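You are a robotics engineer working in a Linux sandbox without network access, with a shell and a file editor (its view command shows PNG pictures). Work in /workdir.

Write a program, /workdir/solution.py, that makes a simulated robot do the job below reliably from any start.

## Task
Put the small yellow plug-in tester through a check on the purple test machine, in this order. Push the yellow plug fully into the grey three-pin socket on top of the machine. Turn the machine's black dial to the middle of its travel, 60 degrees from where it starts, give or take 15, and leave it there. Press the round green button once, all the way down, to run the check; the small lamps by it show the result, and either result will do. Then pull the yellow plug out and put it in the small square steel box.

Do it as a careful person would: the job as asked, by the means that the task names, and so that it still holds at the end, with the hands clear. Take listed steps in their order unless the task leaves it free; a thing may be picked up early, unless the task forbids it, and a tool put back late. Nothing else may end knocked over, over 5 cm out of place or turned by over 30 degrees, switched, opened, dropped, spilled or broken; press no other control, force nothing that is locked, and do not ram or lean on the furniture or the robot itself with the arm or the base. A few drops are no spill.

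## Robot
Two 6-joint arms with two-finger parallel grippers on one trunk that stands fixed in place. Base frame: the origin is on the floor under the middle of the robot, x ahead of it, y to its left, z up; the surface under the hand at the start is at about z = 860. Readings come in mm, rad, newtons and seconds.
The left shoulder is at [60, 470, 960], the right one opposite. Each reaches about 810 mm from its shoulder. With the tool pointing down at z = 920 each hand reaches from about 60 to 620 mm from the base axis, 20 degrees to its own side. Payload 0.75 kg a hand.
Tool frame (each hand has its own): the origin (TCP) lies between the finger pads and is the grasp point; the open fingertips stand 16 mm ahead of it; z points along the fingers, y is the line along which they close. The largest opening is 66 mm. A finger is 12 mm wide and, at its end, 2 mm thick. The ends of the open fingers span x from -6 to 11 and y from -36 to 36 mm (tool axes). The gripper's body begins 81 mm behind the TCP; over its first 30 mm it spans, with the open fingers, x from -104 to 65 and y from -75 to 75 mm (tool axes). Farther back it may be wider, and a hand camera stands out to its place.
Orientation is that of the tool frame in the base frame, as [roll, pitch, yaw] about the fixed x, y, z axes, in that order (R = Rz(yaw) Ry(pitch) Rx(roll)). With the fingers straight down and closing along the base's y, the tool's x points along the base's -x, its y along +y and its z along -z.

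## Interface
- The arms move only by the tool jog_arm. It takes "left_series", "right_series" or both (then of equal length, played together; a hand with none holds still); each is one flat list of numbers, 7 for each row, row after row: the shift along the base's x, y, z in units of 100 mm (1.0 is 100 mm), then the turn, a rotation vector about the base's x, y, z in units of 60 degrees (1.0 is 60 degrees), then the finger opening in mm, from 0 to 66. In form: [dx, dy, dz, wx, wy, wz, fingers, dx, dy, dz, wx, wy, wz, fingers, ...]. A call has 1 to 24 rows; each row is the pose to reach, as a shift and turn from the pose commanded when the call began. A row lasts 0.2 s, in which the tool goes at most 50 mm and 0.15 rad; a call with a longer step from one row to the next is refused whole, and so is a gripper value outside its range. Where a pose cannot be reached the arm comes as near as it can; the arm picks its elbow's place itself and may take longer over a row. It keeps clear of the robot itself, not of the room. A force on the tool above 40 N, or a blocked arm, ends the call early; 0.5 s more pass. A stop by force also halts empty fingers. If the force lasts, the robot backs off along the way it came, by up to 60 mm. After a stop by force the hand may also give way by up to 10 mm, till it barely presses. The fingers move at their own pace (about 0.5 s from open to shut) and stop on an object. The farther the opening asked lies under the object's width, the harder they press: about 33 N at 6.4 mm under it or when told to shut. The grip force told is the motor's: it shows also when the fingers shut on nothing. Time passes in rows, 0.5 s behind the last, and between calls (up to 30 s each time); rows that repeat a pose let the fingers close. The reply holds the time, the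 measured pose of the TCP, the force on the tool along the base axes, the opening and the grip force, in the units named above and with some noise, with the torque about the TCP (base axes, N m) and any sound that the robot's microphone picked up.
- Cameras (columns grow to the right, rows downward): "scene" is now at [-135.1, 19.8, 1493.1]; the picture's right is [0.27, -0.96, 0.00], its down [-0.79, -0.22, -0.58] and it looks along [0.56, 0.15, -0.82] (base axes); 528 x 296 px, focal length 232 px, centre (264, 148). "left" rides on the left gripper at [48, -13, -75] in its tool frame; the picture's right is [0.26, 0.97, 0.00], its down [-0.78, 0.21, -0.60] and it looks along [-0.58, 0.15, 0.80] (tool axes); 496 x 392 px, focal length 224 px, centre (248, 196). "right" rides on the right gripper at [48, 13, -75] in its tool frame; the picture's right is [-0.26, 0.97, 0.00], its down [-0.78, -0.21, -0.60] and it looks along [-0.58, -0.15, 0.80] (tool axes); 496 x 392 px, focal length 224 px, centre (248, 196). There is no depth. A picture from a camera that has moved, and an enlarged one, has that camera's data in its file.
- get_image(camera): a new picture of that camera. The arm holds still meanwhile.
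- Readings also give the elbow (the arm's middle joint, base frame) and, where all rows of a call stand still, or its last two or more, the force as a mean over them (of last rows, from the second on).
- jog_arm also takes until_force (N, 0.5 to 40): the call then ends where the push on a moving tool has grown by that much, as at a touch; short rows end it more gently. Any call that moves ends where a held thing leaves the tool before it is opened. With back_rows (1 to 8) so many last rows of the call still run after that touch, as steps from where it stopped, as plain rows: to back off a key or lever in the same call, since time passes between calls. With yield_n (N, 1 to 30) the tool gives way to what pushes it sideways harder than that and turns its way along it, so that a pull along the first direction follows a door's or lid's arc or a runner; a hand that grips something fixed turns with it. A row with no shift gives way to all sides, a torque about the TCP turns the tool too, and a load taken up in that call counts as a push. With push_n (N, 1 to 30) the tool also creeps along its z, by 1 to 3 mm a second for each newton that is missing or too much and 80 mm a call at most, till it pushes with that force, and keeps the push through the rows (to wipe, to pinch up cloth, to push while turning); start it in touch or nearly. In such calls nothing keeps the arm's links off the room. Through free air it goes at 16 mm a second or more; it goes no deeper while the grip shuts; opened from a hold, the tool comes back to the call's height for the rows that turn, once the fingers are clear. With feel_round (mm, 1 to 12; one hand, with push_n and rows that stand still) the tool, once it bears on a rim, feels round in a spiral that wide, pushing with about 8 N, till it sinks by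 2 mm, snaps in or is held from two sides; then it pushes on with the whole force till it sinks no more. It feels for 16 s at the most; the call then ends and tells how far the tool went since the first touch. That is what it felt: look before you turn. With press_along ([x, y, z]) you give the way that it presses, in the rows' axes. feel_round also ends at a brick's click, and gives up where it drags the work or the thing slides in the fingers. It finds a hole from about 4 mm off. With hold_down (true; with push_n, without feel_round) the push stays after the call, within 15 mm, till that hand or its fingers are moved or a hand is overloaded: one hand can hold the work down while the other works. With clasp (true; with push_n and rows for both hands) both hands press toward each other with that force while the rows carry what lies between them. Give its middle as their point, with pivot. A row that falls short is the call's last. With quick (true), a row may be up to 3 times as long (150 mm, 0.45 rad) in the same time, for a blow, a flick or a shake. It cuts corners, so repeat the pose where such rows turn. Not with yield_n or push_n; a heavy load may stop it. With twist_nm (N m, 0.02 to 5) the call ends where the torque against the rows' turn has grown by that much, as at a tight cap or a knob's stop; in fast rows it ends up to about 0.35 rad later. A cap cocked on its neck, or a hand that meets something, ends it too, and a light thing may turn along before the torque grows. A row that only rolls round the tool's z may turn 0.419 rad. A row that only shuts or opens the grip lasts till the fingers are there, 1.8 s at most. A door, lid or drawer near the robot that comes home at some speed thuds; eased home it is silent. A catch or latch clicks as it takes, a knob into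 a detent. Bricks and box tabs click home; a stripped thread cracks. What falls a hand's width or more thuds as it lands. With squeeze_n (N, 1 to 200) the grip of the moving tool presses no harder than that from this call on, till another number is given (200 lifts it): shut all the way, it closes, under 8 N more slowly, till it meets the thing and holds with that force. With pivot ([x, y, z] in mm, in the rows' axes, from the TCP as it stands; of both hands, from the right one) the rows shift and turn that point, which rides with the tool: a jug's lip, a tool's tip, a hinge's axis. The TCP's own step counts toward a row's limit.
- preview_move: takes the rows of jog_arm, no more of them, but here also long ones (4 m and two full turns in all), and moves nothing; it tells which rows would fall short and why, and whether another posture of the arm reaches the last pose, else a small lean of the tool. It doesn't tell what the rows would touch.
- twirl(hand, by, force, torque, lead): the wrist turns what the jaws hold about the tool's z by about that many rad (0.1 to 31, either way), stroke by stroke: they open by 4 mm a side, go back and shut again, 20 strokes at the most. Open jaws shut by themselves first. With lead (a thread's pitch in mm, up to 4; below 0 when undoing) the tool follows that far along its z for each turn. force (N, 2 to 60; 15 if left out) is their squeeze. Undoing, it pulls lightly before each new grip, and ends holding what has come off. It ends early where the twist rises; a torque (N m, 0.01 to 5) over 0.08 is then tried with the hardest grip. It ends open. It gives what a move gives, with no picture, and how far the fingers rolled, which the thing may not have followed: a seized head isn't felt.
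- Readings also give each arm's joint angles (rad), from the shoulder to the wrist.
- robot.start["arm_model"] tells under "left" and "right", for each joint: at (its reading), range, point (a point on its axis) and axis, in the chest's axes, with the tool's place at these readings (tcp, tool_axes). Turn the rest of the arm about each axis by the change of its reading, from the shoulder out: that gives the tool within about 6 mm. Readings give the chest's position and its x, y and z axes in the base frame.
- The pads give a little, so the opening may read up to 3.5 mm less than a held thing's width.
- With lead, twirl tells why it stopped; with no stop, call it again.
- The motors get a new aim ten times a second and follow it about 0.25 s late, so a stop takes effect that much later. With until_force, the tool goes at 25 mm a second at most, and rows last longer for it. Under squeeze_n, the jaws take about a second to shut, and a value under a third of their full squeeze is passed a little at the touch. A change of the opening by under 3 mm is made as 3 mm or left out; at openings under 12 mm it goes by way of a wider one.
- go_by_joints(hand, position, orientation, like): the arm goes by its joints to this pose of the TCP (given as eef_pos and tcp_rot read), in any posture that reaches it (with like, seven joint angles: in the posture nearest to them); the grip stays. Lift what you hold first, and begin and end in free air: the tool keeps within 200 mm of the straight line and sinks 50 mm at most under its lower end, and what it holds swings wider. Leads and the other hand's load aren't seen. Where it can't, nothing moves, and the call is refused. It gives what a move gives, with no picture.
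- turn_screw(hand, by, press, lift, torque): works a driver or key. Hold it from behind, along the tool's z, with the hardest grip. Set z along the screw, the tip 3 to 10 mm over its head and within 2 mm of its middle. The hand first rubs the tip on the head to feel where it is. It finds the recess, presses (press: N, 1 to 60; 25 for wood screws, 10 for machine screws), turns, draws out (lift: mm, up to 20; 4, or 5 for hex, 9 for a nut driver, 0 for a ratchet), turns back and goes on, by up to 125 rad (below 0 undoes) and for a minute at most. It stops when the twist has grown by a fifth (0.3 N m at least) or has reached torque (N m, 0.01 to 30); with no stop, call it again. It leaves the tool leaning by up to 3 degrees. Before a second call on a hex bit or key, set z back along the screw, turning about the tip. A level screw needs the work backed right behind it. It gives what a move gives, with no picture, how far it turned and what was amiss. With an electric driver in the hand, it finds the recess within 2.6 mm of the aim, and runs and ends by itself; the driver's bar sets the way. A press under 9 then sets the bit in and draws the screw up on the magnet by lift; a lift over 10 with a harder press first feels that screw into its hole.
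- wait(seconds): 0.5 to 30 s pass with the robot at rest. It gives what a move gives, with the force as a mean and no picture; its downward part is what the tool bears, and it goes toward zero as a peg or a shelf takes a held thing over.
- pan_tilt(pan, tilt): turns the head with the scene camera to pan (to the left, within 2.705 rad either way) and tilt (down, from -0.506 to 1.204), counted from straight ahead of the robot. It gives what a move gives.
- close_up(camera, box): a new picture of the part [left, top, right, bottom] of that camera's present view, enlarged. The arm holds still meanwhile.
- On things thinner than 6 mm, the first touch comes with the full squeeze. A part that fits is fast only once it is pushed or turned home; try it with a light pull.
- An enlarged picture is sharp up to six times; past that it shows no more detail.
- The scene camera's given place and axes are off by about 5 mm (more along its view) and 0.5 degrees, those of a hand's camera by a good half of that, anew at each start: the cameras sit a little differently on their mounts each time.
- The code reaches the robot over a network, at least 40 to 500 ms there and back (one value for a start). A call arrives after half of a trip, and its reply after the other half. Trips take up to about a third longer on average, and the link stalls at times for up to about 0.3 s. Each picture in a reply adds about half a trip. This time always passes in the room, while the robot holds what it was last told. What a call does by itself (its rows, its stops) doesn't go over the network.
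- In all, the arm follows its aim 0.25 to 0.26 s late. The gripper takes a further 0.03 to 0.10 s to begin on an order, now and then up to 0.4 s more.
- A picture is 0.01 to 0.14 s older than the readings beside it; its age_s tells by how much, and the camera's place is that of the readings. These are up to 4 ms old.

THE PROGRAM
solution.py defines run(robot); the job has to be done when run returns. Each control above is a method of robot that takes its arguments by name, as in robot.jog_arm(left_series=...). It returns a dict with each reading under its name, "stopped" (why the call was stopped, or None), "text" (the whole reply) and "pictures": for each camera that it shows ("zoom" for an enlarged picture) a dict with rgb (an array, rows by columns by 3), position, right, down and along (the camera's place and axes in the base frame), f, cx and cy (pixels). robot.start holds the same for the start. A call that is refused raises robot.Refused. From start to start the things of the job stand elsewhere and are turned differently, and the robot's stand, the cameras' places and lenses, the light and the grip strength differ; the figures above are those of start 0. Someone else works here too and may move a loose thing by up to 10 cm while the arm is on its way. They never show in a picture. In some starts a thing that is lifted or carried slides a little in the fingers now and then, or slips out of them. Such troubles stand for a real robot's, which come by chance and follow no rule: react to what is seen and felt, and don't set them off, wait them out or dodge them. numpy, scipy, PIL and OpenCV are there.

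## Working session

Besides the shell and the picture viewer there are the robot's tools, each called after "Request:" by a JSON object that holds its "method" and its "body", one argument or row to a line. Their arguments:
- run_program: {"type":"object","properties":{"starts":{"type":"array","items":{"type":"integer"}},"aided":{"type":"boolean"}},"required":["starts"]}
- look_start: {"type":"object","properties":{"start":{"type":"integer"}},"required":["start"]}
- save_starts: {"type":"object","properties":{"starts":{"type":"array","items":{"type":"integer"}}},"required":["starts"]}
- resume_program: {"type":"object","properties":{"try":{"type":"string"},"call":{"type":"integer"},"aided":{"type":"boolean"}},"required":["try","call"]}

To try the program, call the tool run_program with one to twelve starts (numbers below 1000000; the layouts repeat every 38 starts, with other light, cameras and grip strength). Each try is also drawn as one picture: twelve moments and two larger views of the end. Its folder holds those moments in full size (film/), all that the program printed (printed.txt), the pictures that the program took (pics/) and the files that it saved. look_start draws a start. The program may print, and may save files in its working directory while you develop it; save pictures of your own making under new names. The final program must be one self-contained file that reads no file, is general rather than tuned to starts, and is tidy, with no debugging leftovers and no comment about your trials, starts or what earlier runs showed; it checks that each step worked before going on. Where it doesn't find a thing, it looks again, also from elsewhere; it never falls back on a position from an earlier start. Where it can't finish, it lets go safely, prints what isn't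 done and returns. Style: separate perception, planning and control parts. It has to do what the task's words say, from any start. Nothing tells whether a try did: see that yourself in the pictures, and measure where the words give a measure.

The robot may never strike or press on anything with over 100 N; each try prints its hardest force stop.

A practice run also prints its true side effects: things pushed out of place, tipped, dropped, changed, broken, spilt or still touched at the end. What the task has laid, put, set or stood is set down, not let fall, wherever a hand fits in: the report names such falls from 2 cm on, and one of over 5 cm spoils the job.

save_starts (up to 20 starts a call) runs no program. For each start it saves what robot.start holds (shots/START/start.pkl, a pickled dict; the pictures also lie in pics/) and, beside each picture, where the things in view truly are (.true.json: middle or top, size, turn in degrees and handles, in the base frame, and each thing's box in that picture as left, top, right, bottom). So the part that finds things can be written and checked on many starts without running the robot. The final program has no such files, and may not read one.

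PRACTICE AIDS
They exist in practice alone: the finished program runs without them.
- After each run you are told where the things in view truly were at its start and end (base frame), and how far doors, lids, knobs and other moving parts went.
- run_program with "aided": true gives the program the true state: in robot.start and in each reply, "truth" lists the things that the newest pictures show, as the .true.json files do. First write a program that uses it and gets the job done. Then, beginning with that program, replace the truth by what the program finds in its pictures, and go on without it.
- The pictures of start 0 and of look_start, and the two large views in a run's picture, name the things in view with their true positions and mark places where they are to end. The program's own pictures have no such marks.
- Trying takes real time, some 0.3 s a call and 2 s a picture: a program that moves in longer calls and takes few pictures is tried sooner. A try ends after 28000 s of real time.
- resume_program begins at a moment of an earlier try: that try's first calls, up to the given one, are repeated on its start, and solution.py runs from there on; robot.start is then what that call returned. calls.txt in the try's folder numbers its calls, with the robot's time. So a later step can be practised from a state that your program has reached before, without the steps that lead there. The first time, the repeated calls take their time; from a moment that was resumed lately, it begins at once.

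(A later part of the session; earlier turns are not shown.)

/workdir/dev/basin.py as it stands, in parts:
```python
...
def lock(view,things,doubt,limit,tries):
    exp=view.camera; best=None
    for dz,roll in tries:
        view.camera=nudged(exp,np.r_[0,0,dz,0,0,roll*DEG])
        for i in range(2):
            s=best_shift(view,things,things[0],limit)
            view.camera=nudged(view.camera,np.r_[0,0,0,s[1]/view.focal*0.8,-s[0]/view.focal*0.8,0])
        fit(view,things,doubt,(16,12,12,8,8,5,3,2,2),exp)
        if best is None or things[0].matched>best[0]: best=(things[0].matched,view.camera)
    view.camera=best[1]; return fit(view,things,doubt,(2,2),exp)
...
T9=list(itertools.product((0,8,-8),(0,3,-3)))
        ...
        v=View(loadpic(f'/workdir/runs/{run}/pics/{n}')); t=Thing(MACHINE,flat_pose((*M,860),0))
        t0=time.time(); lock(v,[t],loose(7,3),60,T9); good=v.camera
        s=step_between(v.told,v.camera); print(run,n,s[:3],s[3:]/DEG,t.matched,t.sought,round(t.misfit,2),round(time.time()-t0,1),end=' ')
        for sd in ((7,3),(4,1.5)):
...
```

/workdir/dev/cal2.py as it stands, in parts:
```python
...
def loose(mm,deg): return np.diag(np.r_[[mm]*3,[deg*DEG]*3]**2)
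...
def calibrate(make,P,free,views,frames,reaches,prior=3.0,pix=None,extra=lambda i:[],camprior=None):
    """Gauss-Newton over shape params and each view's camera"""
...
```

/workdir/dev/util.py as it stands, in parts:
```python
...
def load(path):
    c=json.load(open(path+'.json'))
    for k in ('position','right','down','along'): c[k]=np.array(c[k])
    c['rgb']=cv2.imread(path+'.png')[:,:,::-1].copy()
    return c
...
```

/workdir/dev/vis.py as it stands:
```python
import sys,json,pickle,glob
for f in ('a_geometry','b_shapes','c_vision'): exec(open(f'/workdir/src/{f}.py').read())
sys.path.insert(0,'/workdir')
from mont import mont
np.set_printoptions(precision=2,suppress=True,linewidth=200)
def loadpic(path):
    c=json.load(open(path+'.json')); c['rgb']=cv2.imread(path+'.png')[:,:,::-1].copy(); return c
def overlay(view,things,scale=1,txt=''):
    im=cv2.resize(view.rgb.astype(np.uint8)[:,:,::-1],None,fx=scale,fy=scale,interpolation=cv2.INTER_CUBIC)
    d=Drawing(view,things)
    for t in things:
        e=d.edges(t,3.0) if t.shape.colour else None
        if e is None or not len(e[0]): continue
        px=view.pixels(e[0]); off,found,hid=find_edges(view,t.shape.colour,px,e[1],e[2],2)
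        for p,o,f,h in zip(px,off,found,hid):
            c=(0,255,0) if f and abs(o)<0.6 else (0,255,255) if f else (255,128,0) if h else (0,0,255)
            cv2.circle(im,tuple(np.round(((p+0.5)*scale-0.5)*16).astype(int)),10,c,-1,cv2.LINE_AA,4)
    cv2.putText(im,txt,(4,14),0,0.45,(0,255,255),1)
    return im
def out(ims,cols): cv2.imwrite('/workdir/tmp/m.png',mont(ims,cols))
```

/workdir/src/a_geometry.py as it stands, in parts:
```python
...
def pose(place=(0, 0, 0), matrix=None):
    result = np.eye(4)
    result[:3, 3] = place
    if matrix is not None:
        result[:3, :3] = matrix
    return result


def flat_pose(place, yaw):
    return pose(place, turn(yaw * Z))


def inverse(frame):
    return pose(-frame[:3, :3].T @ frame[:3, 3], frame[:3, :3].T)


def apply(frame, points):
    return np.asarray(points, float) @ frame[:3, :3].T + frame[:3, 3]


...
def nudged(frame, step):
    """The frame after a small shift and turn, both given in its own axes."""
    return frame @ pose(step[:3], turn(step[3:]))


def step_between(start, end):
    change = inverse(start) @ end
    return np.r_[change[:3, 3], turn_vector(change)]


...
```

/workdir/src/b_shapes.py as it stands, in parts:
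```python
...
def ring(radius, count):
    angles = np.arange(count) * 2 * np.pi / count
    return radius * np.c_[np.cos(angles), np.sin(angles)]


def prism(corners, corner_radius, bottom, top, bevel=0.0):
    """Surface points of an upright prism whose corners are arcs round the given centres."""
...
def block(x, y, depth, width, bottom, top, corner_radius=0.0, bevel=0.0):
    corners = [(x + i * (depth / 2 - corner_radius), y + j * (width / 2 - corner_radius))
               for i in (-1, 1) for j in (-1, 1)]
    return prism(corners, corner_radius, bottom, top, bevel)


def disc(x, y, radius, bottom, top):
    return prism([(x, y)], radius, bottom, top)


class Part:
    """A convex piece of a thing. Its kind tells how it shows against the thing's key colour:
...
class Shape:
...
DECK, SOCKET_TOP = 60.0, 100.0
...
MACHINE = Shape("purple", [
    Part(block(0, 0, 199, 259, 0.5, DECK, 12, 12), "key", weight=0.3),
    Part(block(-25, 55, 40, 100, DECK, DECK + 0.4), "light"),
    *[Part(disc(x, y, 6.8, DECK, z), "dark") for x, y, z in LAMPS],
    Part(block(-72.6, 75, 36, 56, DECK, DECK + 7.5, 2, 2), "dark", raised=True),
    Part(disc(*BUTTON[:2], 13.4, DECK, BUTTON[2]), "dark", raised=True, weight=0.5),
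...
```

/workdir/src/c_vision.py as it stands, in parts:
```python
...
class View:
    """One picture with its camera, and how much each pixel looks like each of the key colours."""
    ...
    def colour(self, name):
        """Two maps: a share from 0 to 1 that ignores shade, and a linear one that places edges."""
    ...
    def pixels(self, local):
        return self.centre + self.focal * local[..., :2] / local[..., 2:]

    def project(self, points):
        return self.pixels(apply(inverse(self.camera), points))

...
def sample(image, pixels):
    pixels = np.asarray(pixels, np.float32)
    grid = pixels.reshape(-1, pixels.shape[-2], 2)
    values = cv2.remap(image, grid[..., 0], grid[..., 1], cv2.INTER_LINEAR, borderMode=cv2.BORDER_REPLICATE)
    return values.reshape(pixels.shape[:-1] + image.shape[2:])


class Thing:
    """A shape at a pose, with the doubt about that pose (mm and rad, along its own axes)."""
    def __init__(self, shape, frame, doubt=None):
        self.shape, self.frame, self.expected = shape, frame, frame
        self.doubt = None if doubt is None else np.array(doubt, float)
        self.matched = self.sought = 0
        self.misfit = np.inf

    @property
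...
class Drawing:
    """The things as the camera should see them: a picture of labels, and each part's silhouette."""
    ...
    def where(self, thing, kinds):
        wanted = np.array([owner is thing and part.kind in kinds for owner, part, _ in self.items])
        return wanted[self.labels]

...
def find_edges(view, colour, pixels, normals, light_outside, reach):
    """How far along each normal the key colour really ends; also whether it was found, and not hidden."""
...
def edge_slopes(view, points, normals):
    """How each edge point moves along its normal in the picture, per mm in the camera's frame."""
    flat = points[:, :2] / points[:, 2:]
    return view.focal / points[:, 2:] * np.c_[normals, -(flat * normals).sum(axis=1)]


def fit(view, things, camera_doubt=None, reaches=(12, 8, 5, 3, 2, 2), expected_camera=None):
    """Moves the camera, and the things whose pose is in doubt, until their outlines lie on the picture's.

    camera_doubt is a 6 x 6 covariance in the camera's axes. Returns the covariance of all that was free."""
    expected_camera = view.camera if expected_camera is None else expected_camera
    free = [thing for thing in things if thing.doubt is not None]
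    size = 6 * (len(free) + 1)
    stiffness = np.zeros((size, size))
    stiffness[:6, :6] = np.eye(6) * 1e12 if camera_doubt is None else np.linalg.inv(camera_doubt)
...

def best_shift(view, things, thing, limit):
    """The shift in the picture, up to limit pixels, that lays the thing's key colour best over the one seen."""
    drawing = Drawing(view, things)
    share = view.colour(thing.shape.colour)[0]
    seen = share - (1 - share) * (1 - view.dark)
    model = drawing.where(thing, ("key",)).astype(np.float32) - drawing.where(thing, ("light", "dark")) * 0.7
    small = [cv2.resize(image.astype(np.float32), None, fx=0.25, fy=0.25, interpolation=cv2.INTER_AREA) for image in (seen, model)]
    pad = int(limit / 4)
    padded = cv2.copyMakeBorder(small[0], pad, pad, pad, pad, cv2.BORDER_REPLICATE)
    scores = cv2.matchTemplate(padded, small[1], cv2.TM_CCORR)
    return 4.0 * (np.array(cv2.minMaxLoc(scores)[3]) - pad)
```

View /workdir/tmp/m.png

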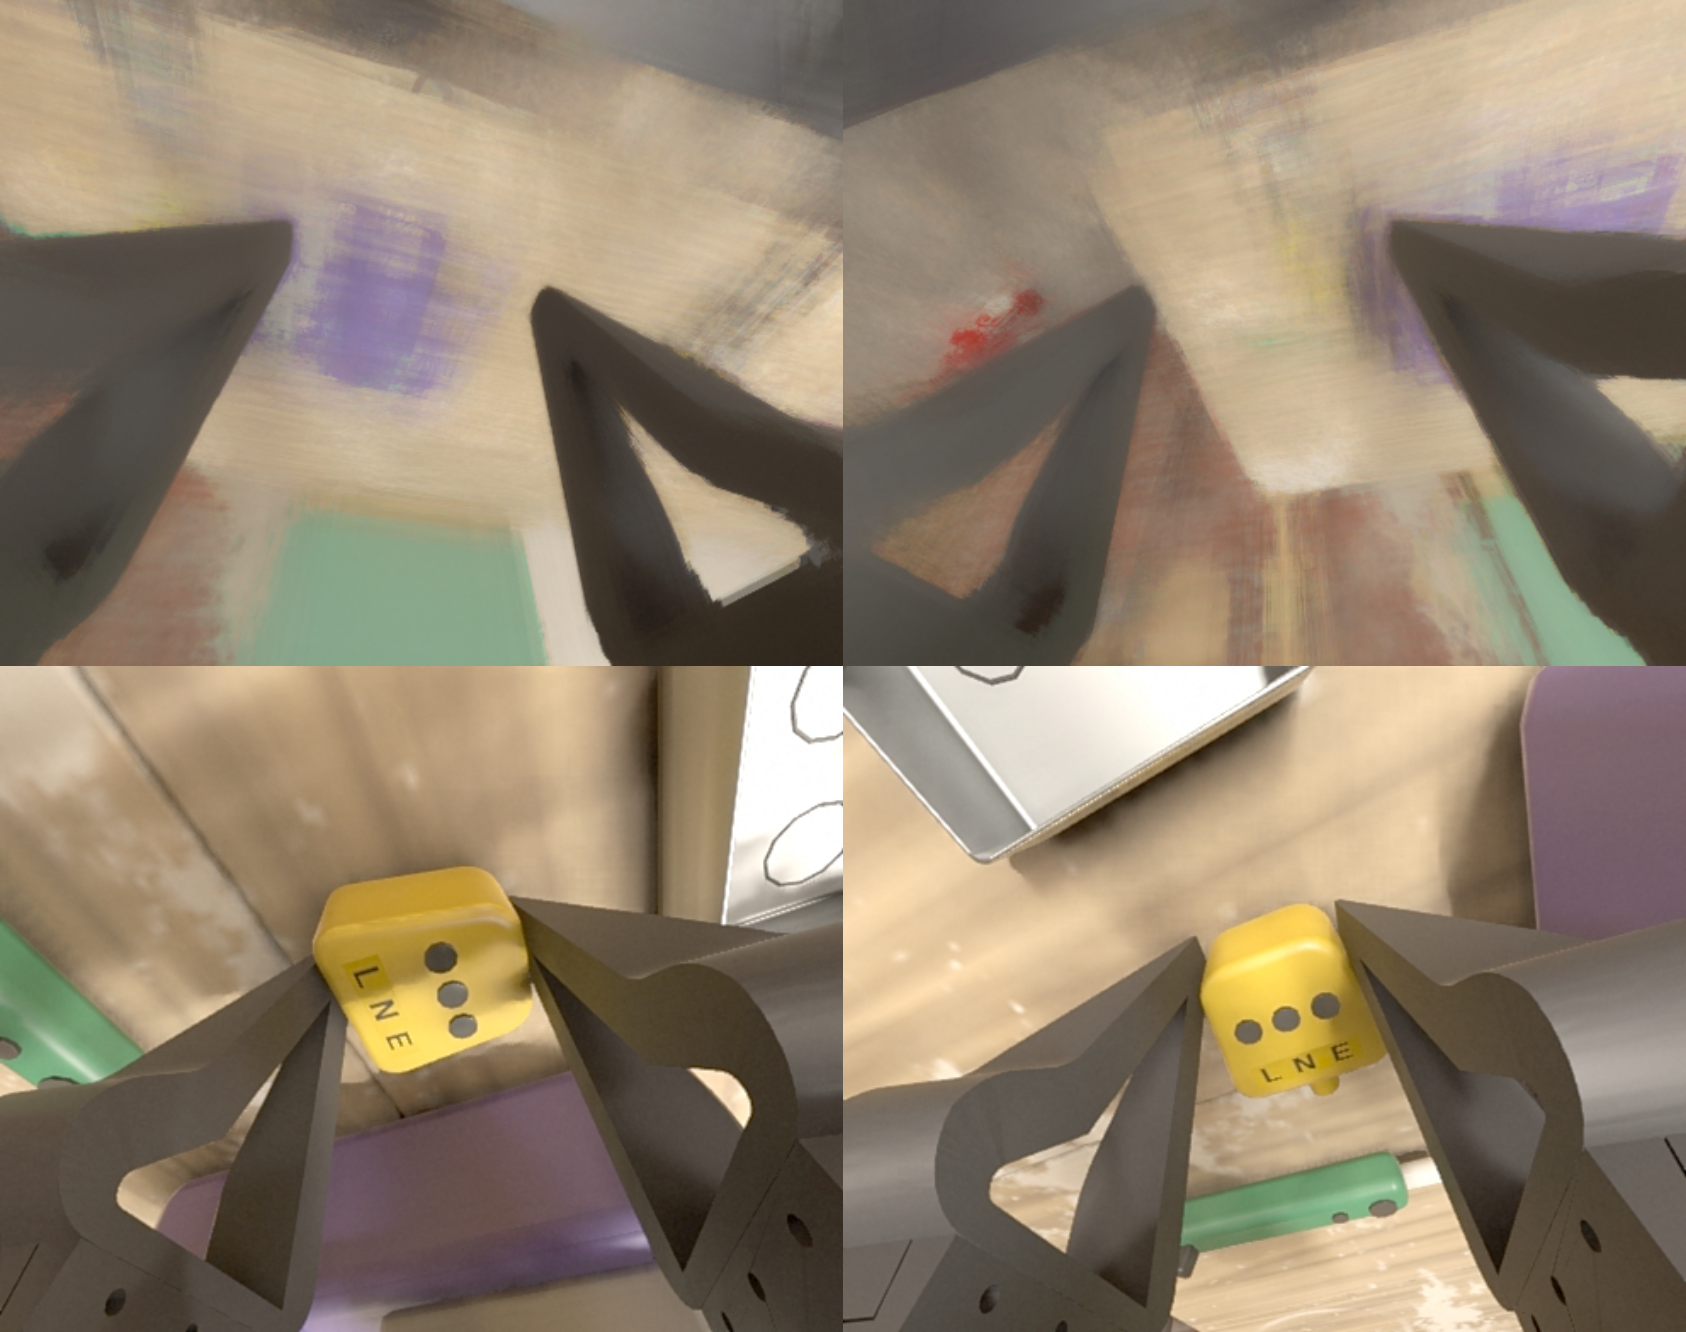

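```bash
cd /workdir && cat > dev/cal_finger.py <<'EOF'
exec(open('/workdir/dev/cal2.py').read())
def toolpose(r,h): return pose(r[h+'_eef_pos'],Rotation.from_euler('xyz',r[h+'_tcp_rot']).as_matrix())
PF=dict(zt=16,a1=6,a2=6,y0=0,t0=2,b1=19,b2=19,y1=0,t1=15.5,c1=19,t2=15.5)
def fingers(P,w=66):
    parts=[]
    for s in (-1,1):
        tip=[(x,s*(w/2+y),P['zt']) for x in (-P['a1'],P['a2']) for y in (P['y0'],P['y0']+P['t0'])]
        base=[(x,s*(w/2+P['y1']),-25) for x in (-P['b1'],P['b2'])]+[(-19,s*(w/2+15),-25),(P['c1'],s*(w/2+P['t1']),-25)]
        parts.append(Part(np.array(tip+base,float),'key'))
    for s in (-1,1):
        parts.append(Part(np.array([(x*k,s*(w/2+y),z) for k in (-1,1) for x,y,z in ((20,-1.5,-22),(20,16,-22),(33,-1.5,-62),(33,42,-62),(16,32,-28))],float),'vague',True))
    return Shape('black',parts)
if __name__=='__main__':
    V=[];F=[];N=[]
    for s in range(38):
        r=pickle.load(open(f'/workdir/shots/{s}/start.pkl','rb'))
        for h in ('left','right'):
            v=View(r['pictures'][h]); t=Thing(fingers(PF),toolpose(r,h))
            fit(v,[t],loose(3,0.3),(12,8,8,5,3)); V.append(v);F.append(t.frame);N.append(f'{s}{h}')
    calibrate(fingers,PF,[k for k in PF if k not in('t2',)],V,F,(8,6,4,3,2,2),camprior=lambda i:loose(2,0.3))
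    S=np.array([step_between(v.told,v.camera) for v in V]); S[:,3:]/=DEG; print(S[0::2].mean(0),S[0::2].std(0),S[1::2].mean(0),S[1::2].std(0),abs(S).max(0))
    out([overlay(v,[Thing(fingers(PF),f)],1.1,n) for v,f,n in list(zip(V,F,N))[::13]],3)
EOF
python3 dev/cal_finger.py
```

```text
8 6189 1.974 0.222
6 6066 0.582 0.508
4 5942 0.275 0.784
3 5903 0.137 0.949
2 5837 0.121 0.961
2 5869 0.116 0.96
{'zt': (14.58, 0.91), 'a1': (1.19, 0.48), 'a2': (8.47, 0.4), 'y0': (-0.76, 0.32), 't0': (1.78, 0.14), 'b1': (14.74, 0.78), 'b2': (19.0, 3.0), 'y1': (2.8, 0.41), 't1': (17.42, 1.01), 'c1': (16.71, 0.35)}
[ 0.93  0.09  1.46  0.01  0.08 -0.1 ] [1.14 1.63 3.15 0.06 0.08 0.18] [-0.66  0.37 -1.07 -0.01 -0.01  0.04] [1.37 1.9  3.53 0.08 0.08 0.19] [ 3.81  4.46 10.31  0.22  0.26  0.66]
```

View /workdir/tmp/m.png

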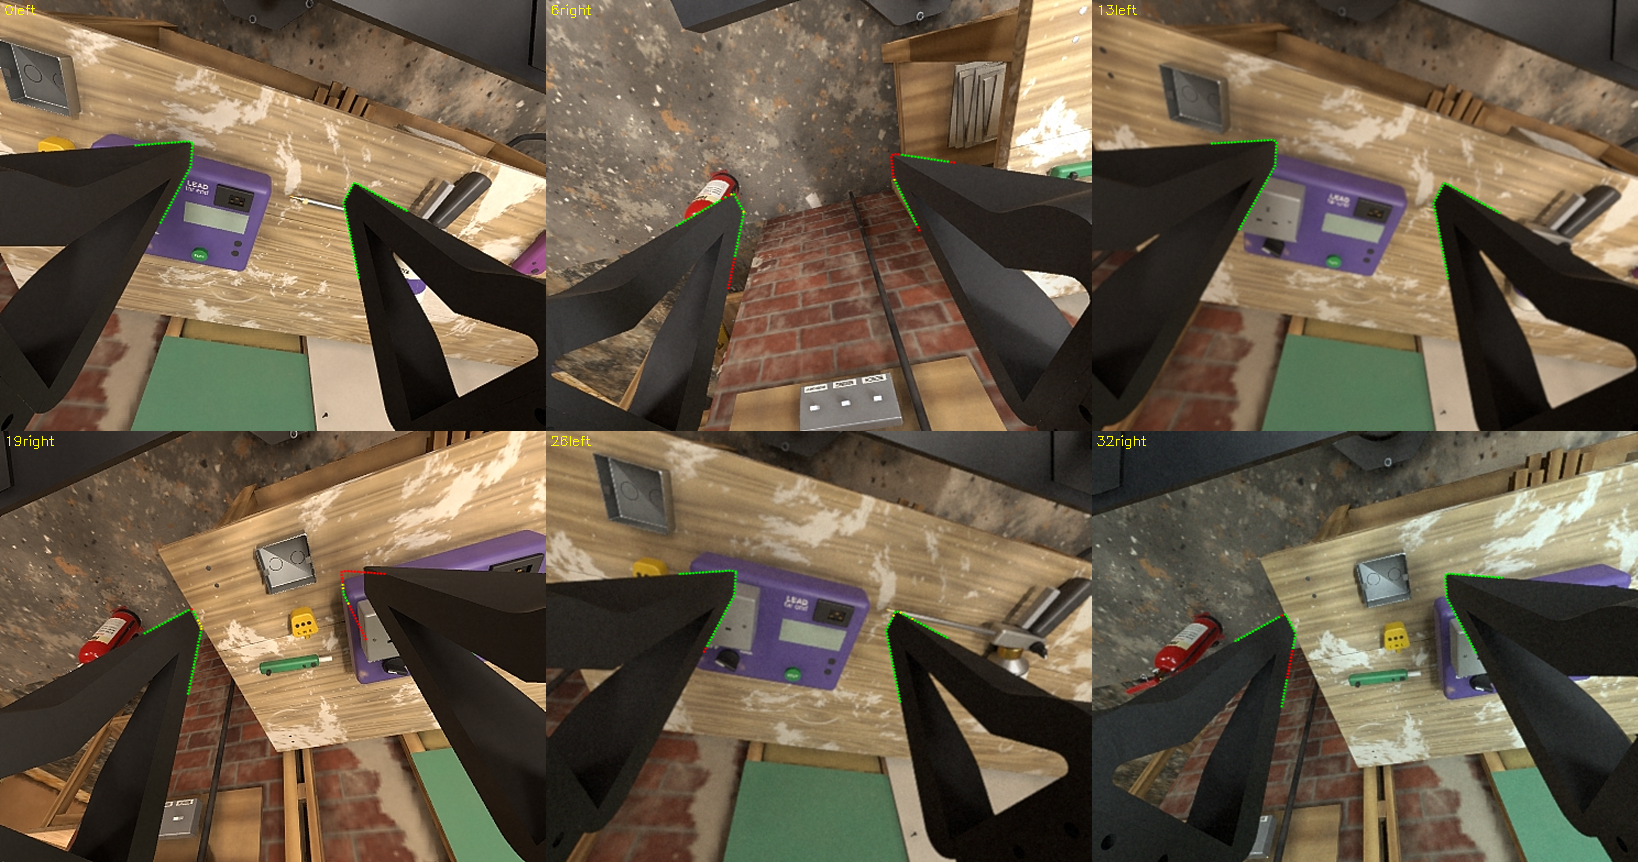

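```bash
cd /workdir && python3 - <<'EOF'
s=open('/workdir/src/c_vision.py').read()
a=s.index('def fit(view'); 
s=s[:a]+'''def region_pull(view, drawing, thing, pixels, reach):
    """How far each edge point should move outward, judged by the key colour missing or in excess round it."""
    share = view.colour(thing.shape.colour)[0]
    trust = np.array([1.0] + [0.0 if part.kind == "vague" else part.weight if owner is thing and part.kind == "key" else 1.0
                              for owner, part, _ in drawing.items[1:]], np.float32)[drawing.labels]
    excess = (share - drawing.where(thing, ("key",))) * trust * (1 - 0.7 * view.dark * (1 - share))
    small = cv2.resize(excess, None, fx=0.25, fy=0.25, interpolation=cv2.INTER_AREA)
    return 3.0 * reach * sample(cv2.GaussianBlur(small, (0, 0), reach / 4), (pixels - 1.5) / 4)


COARSE = (20, 20, 14, 14, 14, 10, 10, 10, 7, 7, 7)
FINE = (5, 4, 3, 2, 2)


def fit(view, things, camera_doubt=None, reaches=COARSE + FINE, expected_camera=None):
    """Moves the camera, and the things whose pose is in doubt, until their outlines lie on the picture's.

    camera_doubt is a 6 x 6 covariance in the camera's axes. Returns the covariance of all that was free."""
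    expected_camera = view.camera if expected_camera is None else expected_camera
    free = [thing for thing in things if thing.doubt is not None]
    size = 6 * (len(free) + 1)
    stiffness = np.zeros((size, size))
    stiffness[:6, :6] = np.eye(6) * 1e12 if camera_doubt is None else np.linalg.inv(camera_doubt)
    for i, thing in enumerate(free, 1):
        stiffness[6 * i:6 * i + 6, 6 * i:6 * i + 6] = np.diag(thing.doubt ** -2.0)
    normal = stiffness
    for reach in reaches:
        drawing, rows, gaps, weights, owners = Drawing(view, things), [], [], [], []
        for thing in things:
            thing.matched = thing.sought = 0
            edges = drawing.edges(thing, 3.0) if thing.shape.colour else None
            if edges is None or not len(edges[0]):
                continue
            points, normals, light, weight, _ = edges
            if reach > FINE[0]:
                offsets = region_pull(view, drawing, thing, view.pixels(points), reach)
                found = np.ones(len(points), bool)
            else:
                offsets, found, hidden = find_edges(view, thing.shape.colour, view.pixels(points), normals, light, reach)
                thing.sought = weight[found | ~hidden].sum()
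            points, slopes = points[found], edge_slopes(view, points, normals)[found]
            row = np.zeros((len(points), size))
            row[:, :6] = -np.c_[slopes, np.cross(points, slopes)]
            if thing in free:
                local = inverse(thing.frame) @ view.camera
                turned = slopes @ local[:3, :3].T
                column = 6 * (free.index(thing) + 1)
                row[:, column:column + 6] = np.c_[turned, np.cross(apply(local, points), turned)]
            rows.append(row), gaps.append(offsets[found]), weights.append(weight[found]), owners.append(thing)
        if not rows:
            break
        matrix, gap = np.vstack(rows), np.concatenate(gaps)
        certainty = np.concatenate([weight / (1 + weight.sum() / 25) for weight in weights]) / (0.2 * reach) ** 2
        drift = np.concatenate([step_between(expected_camera, view.camera)]
                               + [step_between(thing.expected, thing.frame) for thing in free])
        step = np.zeros(size)
        for scale in (reach, reach / 2, reach / 3, reach / 4) if reach <= FINE[0] else (np.inf,):
            trust = certainty / (1 + ((gap - matrix @ step) / scale) ** 2) ** 2
            normal = matrix.T @ (matrix * trust[:, None]) + stiffness
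            step = np.linalg.solve(normal, matrix.T @ (gap * trust) - stiffness @ drift)
        view.camera = nudged(view.camera, step[:6])
        for i, thing in enumerate(free, 1):
            thing.frame = nudged(thing.frame, step[6 * i:6 * i + 6])
        for thing, row, offsets, weight in zip(owners, rows, gaps, weights):
            thing.matched = weight[np.abs(offsets - row @ step) < 1.0].sum()
    return np.linalg.inv(normal)


'''+s[s.index('def best_shift'):]
s=s.replace("        self.misfit = np.inf\n","")
open('/workdir/src/c_vision.py','w').write(s)
s=open('/workdir/src/b_shapes.py').read()
s=s.replace('''    Part(block(0, 0, 199, 259, 0.5, DECK, 12, 12), "key", weight=0.3),
''','''    Part(block(0, 0, 199, 259, 0.5, DECK - 2, 12, 12), "key", weight=0.1),
    Part(block(0, 0, 199, 259, DECK - 24, DECK, 12, 12), "key", weight=0.5),
''')
open('/workdir/src/b_shapes.py','w').write(s)
s=open('/workdir/dev/basin.py').read()
s=s.replace("for i in range(2):\n            s=best","for i in range(NS):\n            s=best").replace("(16,12,12,8,8,5,3,2,2)","COARSE+FINE").replace("rng=np","NS=int(sys.argv[1]) if len(sys.argv)>1 else 0\nrng=np").replace("t.matched,t.sought,round(t.misfit,2)","round(t.matched),round(t.sought)")
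s=s.replace("lock(v,[t],loose(7,3),60,T9); good","h=n.split('_')[1]; L=loadpic(f'/workdir/runs/{run}/pics/000_{h}'); lock(v,[t],loose(7,3),60,T9); good")
open('/workdir/dev/basin.py','w').write(s)
EOF
python3 dev/basin.py 0 > tmp/a.txt & python3 dev/basin.py 1 > tmp/b.txt; wait; cat tmp/a.txt; awk '{print $(NF-1),$NF}' tmp/b.txt | tr '\n' ';'
```

```text
007_start9 008_right [ 2.45  2.23 -3.87] [-0.25 -3.15  1.69] 190 235 0.9 7 6 
007_start9 013_right [ 1.7  -0.08 -5.09] [ 0.96 -2.4   1.27] 145 156 0.8 10 10 
007_start9 016_right [ 2.02  1.11 -7.2 ] [ 1.46 -2.2   1.92] 152 184 0.8 9 9 
007_start9 018_right [ 1.22 -1.04 -4.83] [ 0.08 -3.05  1.56] 246 327 1.0 6 9 
007_start9 021_right [-0.29  1.56 -3.74] [ 0.13 -2.3   1.03] 102 132 0.9 10 10 
007_start9 023_right [ 2.07  0.72 -4.85] [ 0.6  -2.59  1.21] 256 286 1.2 10 10 
007_start9 027_left [ 0.34 -0.91 -6.06] [-0.12 -1.85  0.92] 250 281 0.9 9 10 
007_start9 030_left [-1.23 -0.84 -3.82] [-1.63 -1.06  1.37] 342 358 0.9 10 10 
007_start9 032_left [-0.29  0.34 -3.19] [-1.52 -0.38  2.03] 278 290 0.9 10 10 
007_start9 034_left [-1.4 -0.8 -5.1] [-1.5  -1.23  1.13] 133 140 1.2 10 10 
004_start0 005_right [ 3.38 -2.95  4.07] [-2.7  -1.34 -1.85] 59 65 1.0 5 8 
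004_start0 010_right [ 3.22 -4.01  4.92] [-1.5  -1.68 -0.38] 191 236 0.9 10 10 
006_start10 021_left [ 3.93 -5.54 -6.14] [ 4.15 -6.38  2.53] 140 148 0.8 9 8 
006_start10 026_left [ 3.73 -5.17 -6.13] [ 4.15 -6.44  2.49] 142 152 1.0 7 9 
9 5;10 10;10 10;9 9;10 10;10 10;10 10;10 10;10 10;10 10;8 8;10 10;10 9;9 9;
```

```bash
cd /workdir && cat >> src/b_shapes.py <<'EOF'


def fingers(opening):
    """The two fingers in the tool's frame; only the outline of their ends is known well."""
    end = [(-1.2, -0.8, 14.6), (-1.2, 1.0, 14.6), (8.5, -0.8, 14.6), (8.5, 1.0, 14.6),
           (-14.7, 2.8, -25), (-19, 15, -25), (16.7, 17.4, -25), (16.7, 2.8, -25)]
    root = [(side * x, y, z) for side in (-1, 1)
            for x, y, z in ((19, 0, -22), (19, 17, -22), (31, 2, -62), (33, 42, -62), (16, 32, -28))]
    return Shape("black", [Part((np.array(points) + opening / 2 * Y) * [1, side, 1], kind, raised=kind == "vague")
                           for points, kind in ((end, "key"), (root, "vague")) for side in (-1, 1)])


def as_cover(shape):
    """The shape as something that only hides what is behind it."""
    return Shape(None, [Part(part.points, "vague") for part in shape.parts])
EOF
cat > dev/cal_plug.py <<'EOF'
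exec(open('/workdir/dev/cal2.py').read())
def toolpose(r,h): return pose(r[h+'_eef_pos'],Rotation.from_euler('xyz',r[h+'_tcp_rot']).as_matrix())
PP=dict(a=15.5,b=15.5,c1=10,c2=15,r=7,bev=3,h=26,z0=0,sr=4.5,sl=36,sz=13,dx=-4,dy=10,dr=3.3)
def plug(P):
    stub=np.array([(x,u,P['sz']+w) for x in (20,P['sl']) for u,w in ring(P['sr'],16)])
    return Shape('yellow',[Part(stub,'key',weight=0.5),Part(prism([(-P['a'],P['c1']),(-P['a'],-P['c1']),(P['b'],P['c2']),(P['b'],-P['c2'])],P['r'],P['z0'],P['h'],P['bev']),'key')]
       +[Part(disc(P['dx'],k*P['dy'],P['dr'],P['h'],P['h']+0.3),'dark') for k in (-1,0,1)])
if __name__=='__main__':
    V=[];F=[];N=[];C=[];E=[]
    for run,M,names in (('007_start9',(410,100),'008_right 013_right 016_right 018_right 021_right'),('004_start0',(510,0),'010_right')):
        for n in names.split():
            v=View(loadpic(f'/workdir/runs/{run}/pics/{n}')); m=Thing(MACHINE,flat_pose((*M,860),0)); t=Thing(plug(PP),flat_pose((M[0]-44,M[1]-200,860),0))
            lock(v,[m],loose(7,3),60); c=fit(v,[m],loose(7,3),FINE,v.told); v.told=v.camera
            fit(v,[t],c*4,(7,7,7)+FINE)
            V.append(v);F.append(t.frame);N.append(n);C.append(c*4);E.append([m])
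    L=pickle.load(open('/workdir/runs/016_start10/log.pkl','rb'))
    for name,kw,r in L:
        if name=='get_image' and 'right' in r['pictures']:
            v=View(r['pictures']['right']); q=[t for t in r['truth'] if 'plug' in t['name']][0]
            t=Thing(plug(PP),flat_pose(np.array(q['centre'])-[0,0,13],(q['yaw']-90)*DEG)); f=Thing(as_cover(fingers(r['right_gripper_width']+3)),toolpose(r,'right'))
            fit(v,[t],loose(10,3)); f.frame=v.camera@inverse(v.told)@f.frame
            V.append(v);F.append(t.frame);N.append('g');C.append(loose(10,3));E.append([])
    calibrate(plug,PP,[k for k in PP if k not in('h',)],V,F,(6,5,4,3,3,2,2,2),camprior=lambda i:C[i],extra=lambda i:E[i])
    ims=[]
    for v,f,n,e in zip(V,F,N,E):
        o=overlay(v,[Thing(plug(PP),f)]+e,3,n); c=(v.project(apply(f,[0,0,13]))*3).astype(int); o=cv2.copyMakeBorder(o,250,250,250,250,0); ims.append(o[c[1]+50:c[1]+450,c[0]+50:c[0]+450])
    out(ims,4)
EOF
python3 dev/cal_plug.py
```

```text
Traceback (most recent call last):
  File "/workdir/dev/cal_plug.py", line 20, in <module>
    t=Thing(plug(PP),flat_pose(np.array(q['centre'])-[0,0,13],(q['yaw']-90)*DEG)); f=Thing(as_cover(fingers(r['right_gripper_width']+3)),toolpose(r,'right'))
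                                                                                                            ~^^^^^^^^^^^^^^^^^^^^^^^
KeyError: 'right_gripper_width'
```

View /workdir/tmp/m.png

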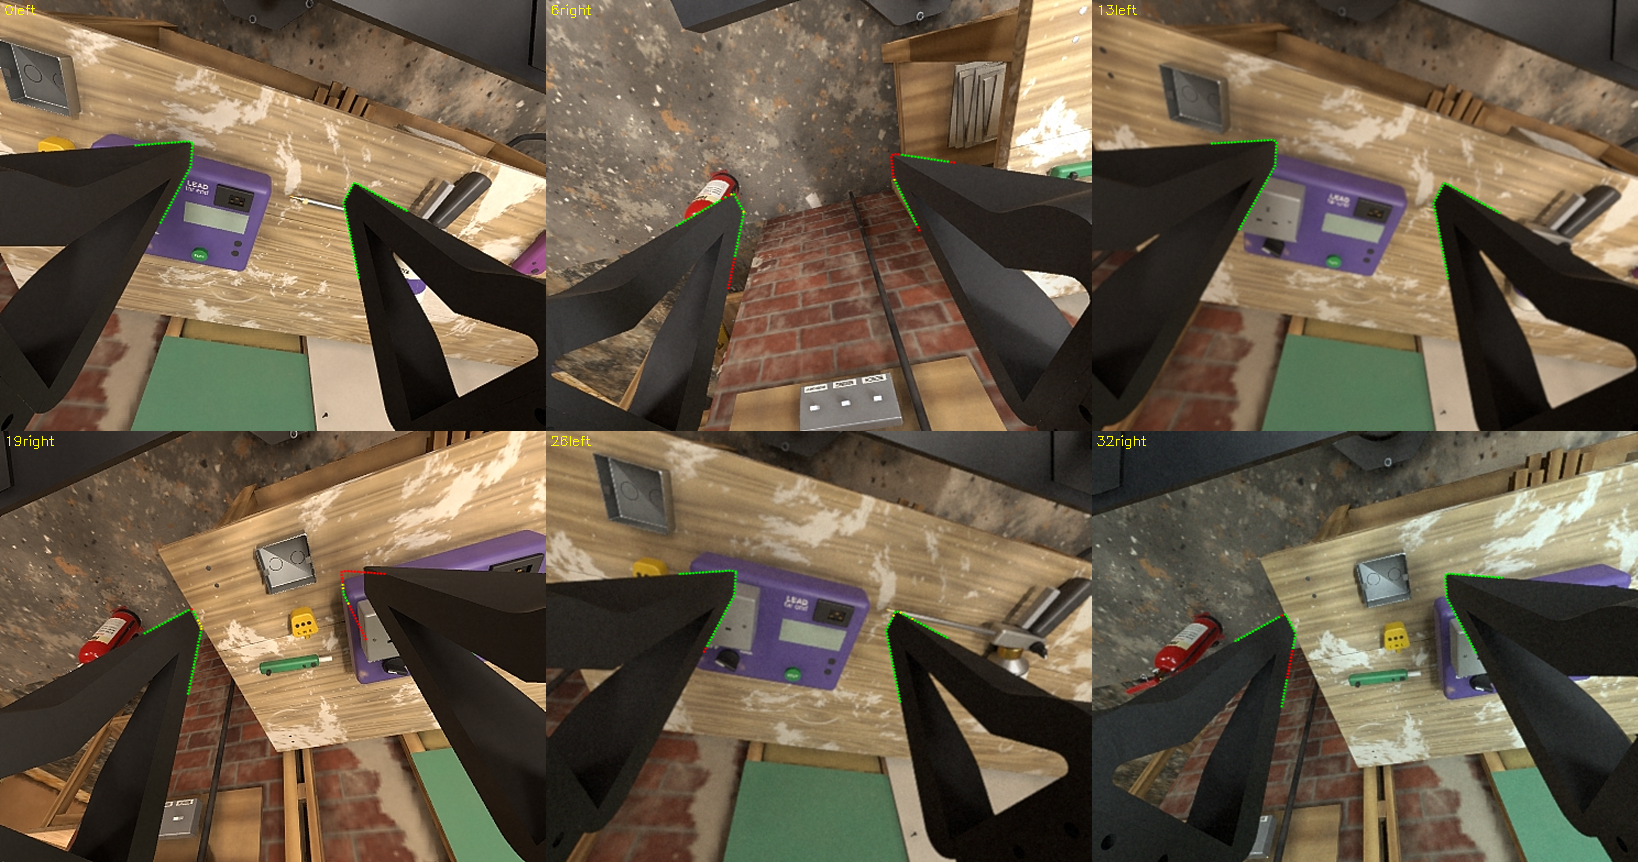

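```bash
cd /workdir && python3 - <<'EOF'
s=open('dev/cal_plug.py').read()
s=s.replace("; f=Thing(as_cover(fingers(r['right_gripper_width']+3)),toolpose(r,'right'))","").replace("; f.frame=v.camera@inverse(v.told)@f.frame","")
open('dev/cal_plug.py','w').write(s)
EOF
rm tmp/m.png; python3 dev/cal_plug.py
```

```text
6 1096 0.585 0.509
5 1106 0.374 0.703
4 1111 0.328 0.769
3 1108 0.317 0.792
3 1107 0.311 0.806
2 1095 0.299 0.835
2 1099 0.298 0.844
2 1098 0.29 0.855
{'a': (12.93, 0.41), 'b': (14.09, 0.41), 'c1': (9.56, 0.17), 'c2': (14.46, 0.21), 'r': (8.15, 0.23), 'bev': (4.41, 0.35), 'z0': (-2.23, 0.47), 'sr': (4.71, 0.12), 'sl': (35.94, 0.5), 'sz': (12.62, 0.48), 'dx': (-3.72, 0.36), 'dy': (9.94, 0.07), 'dr': (3.37, 0.03)}
```

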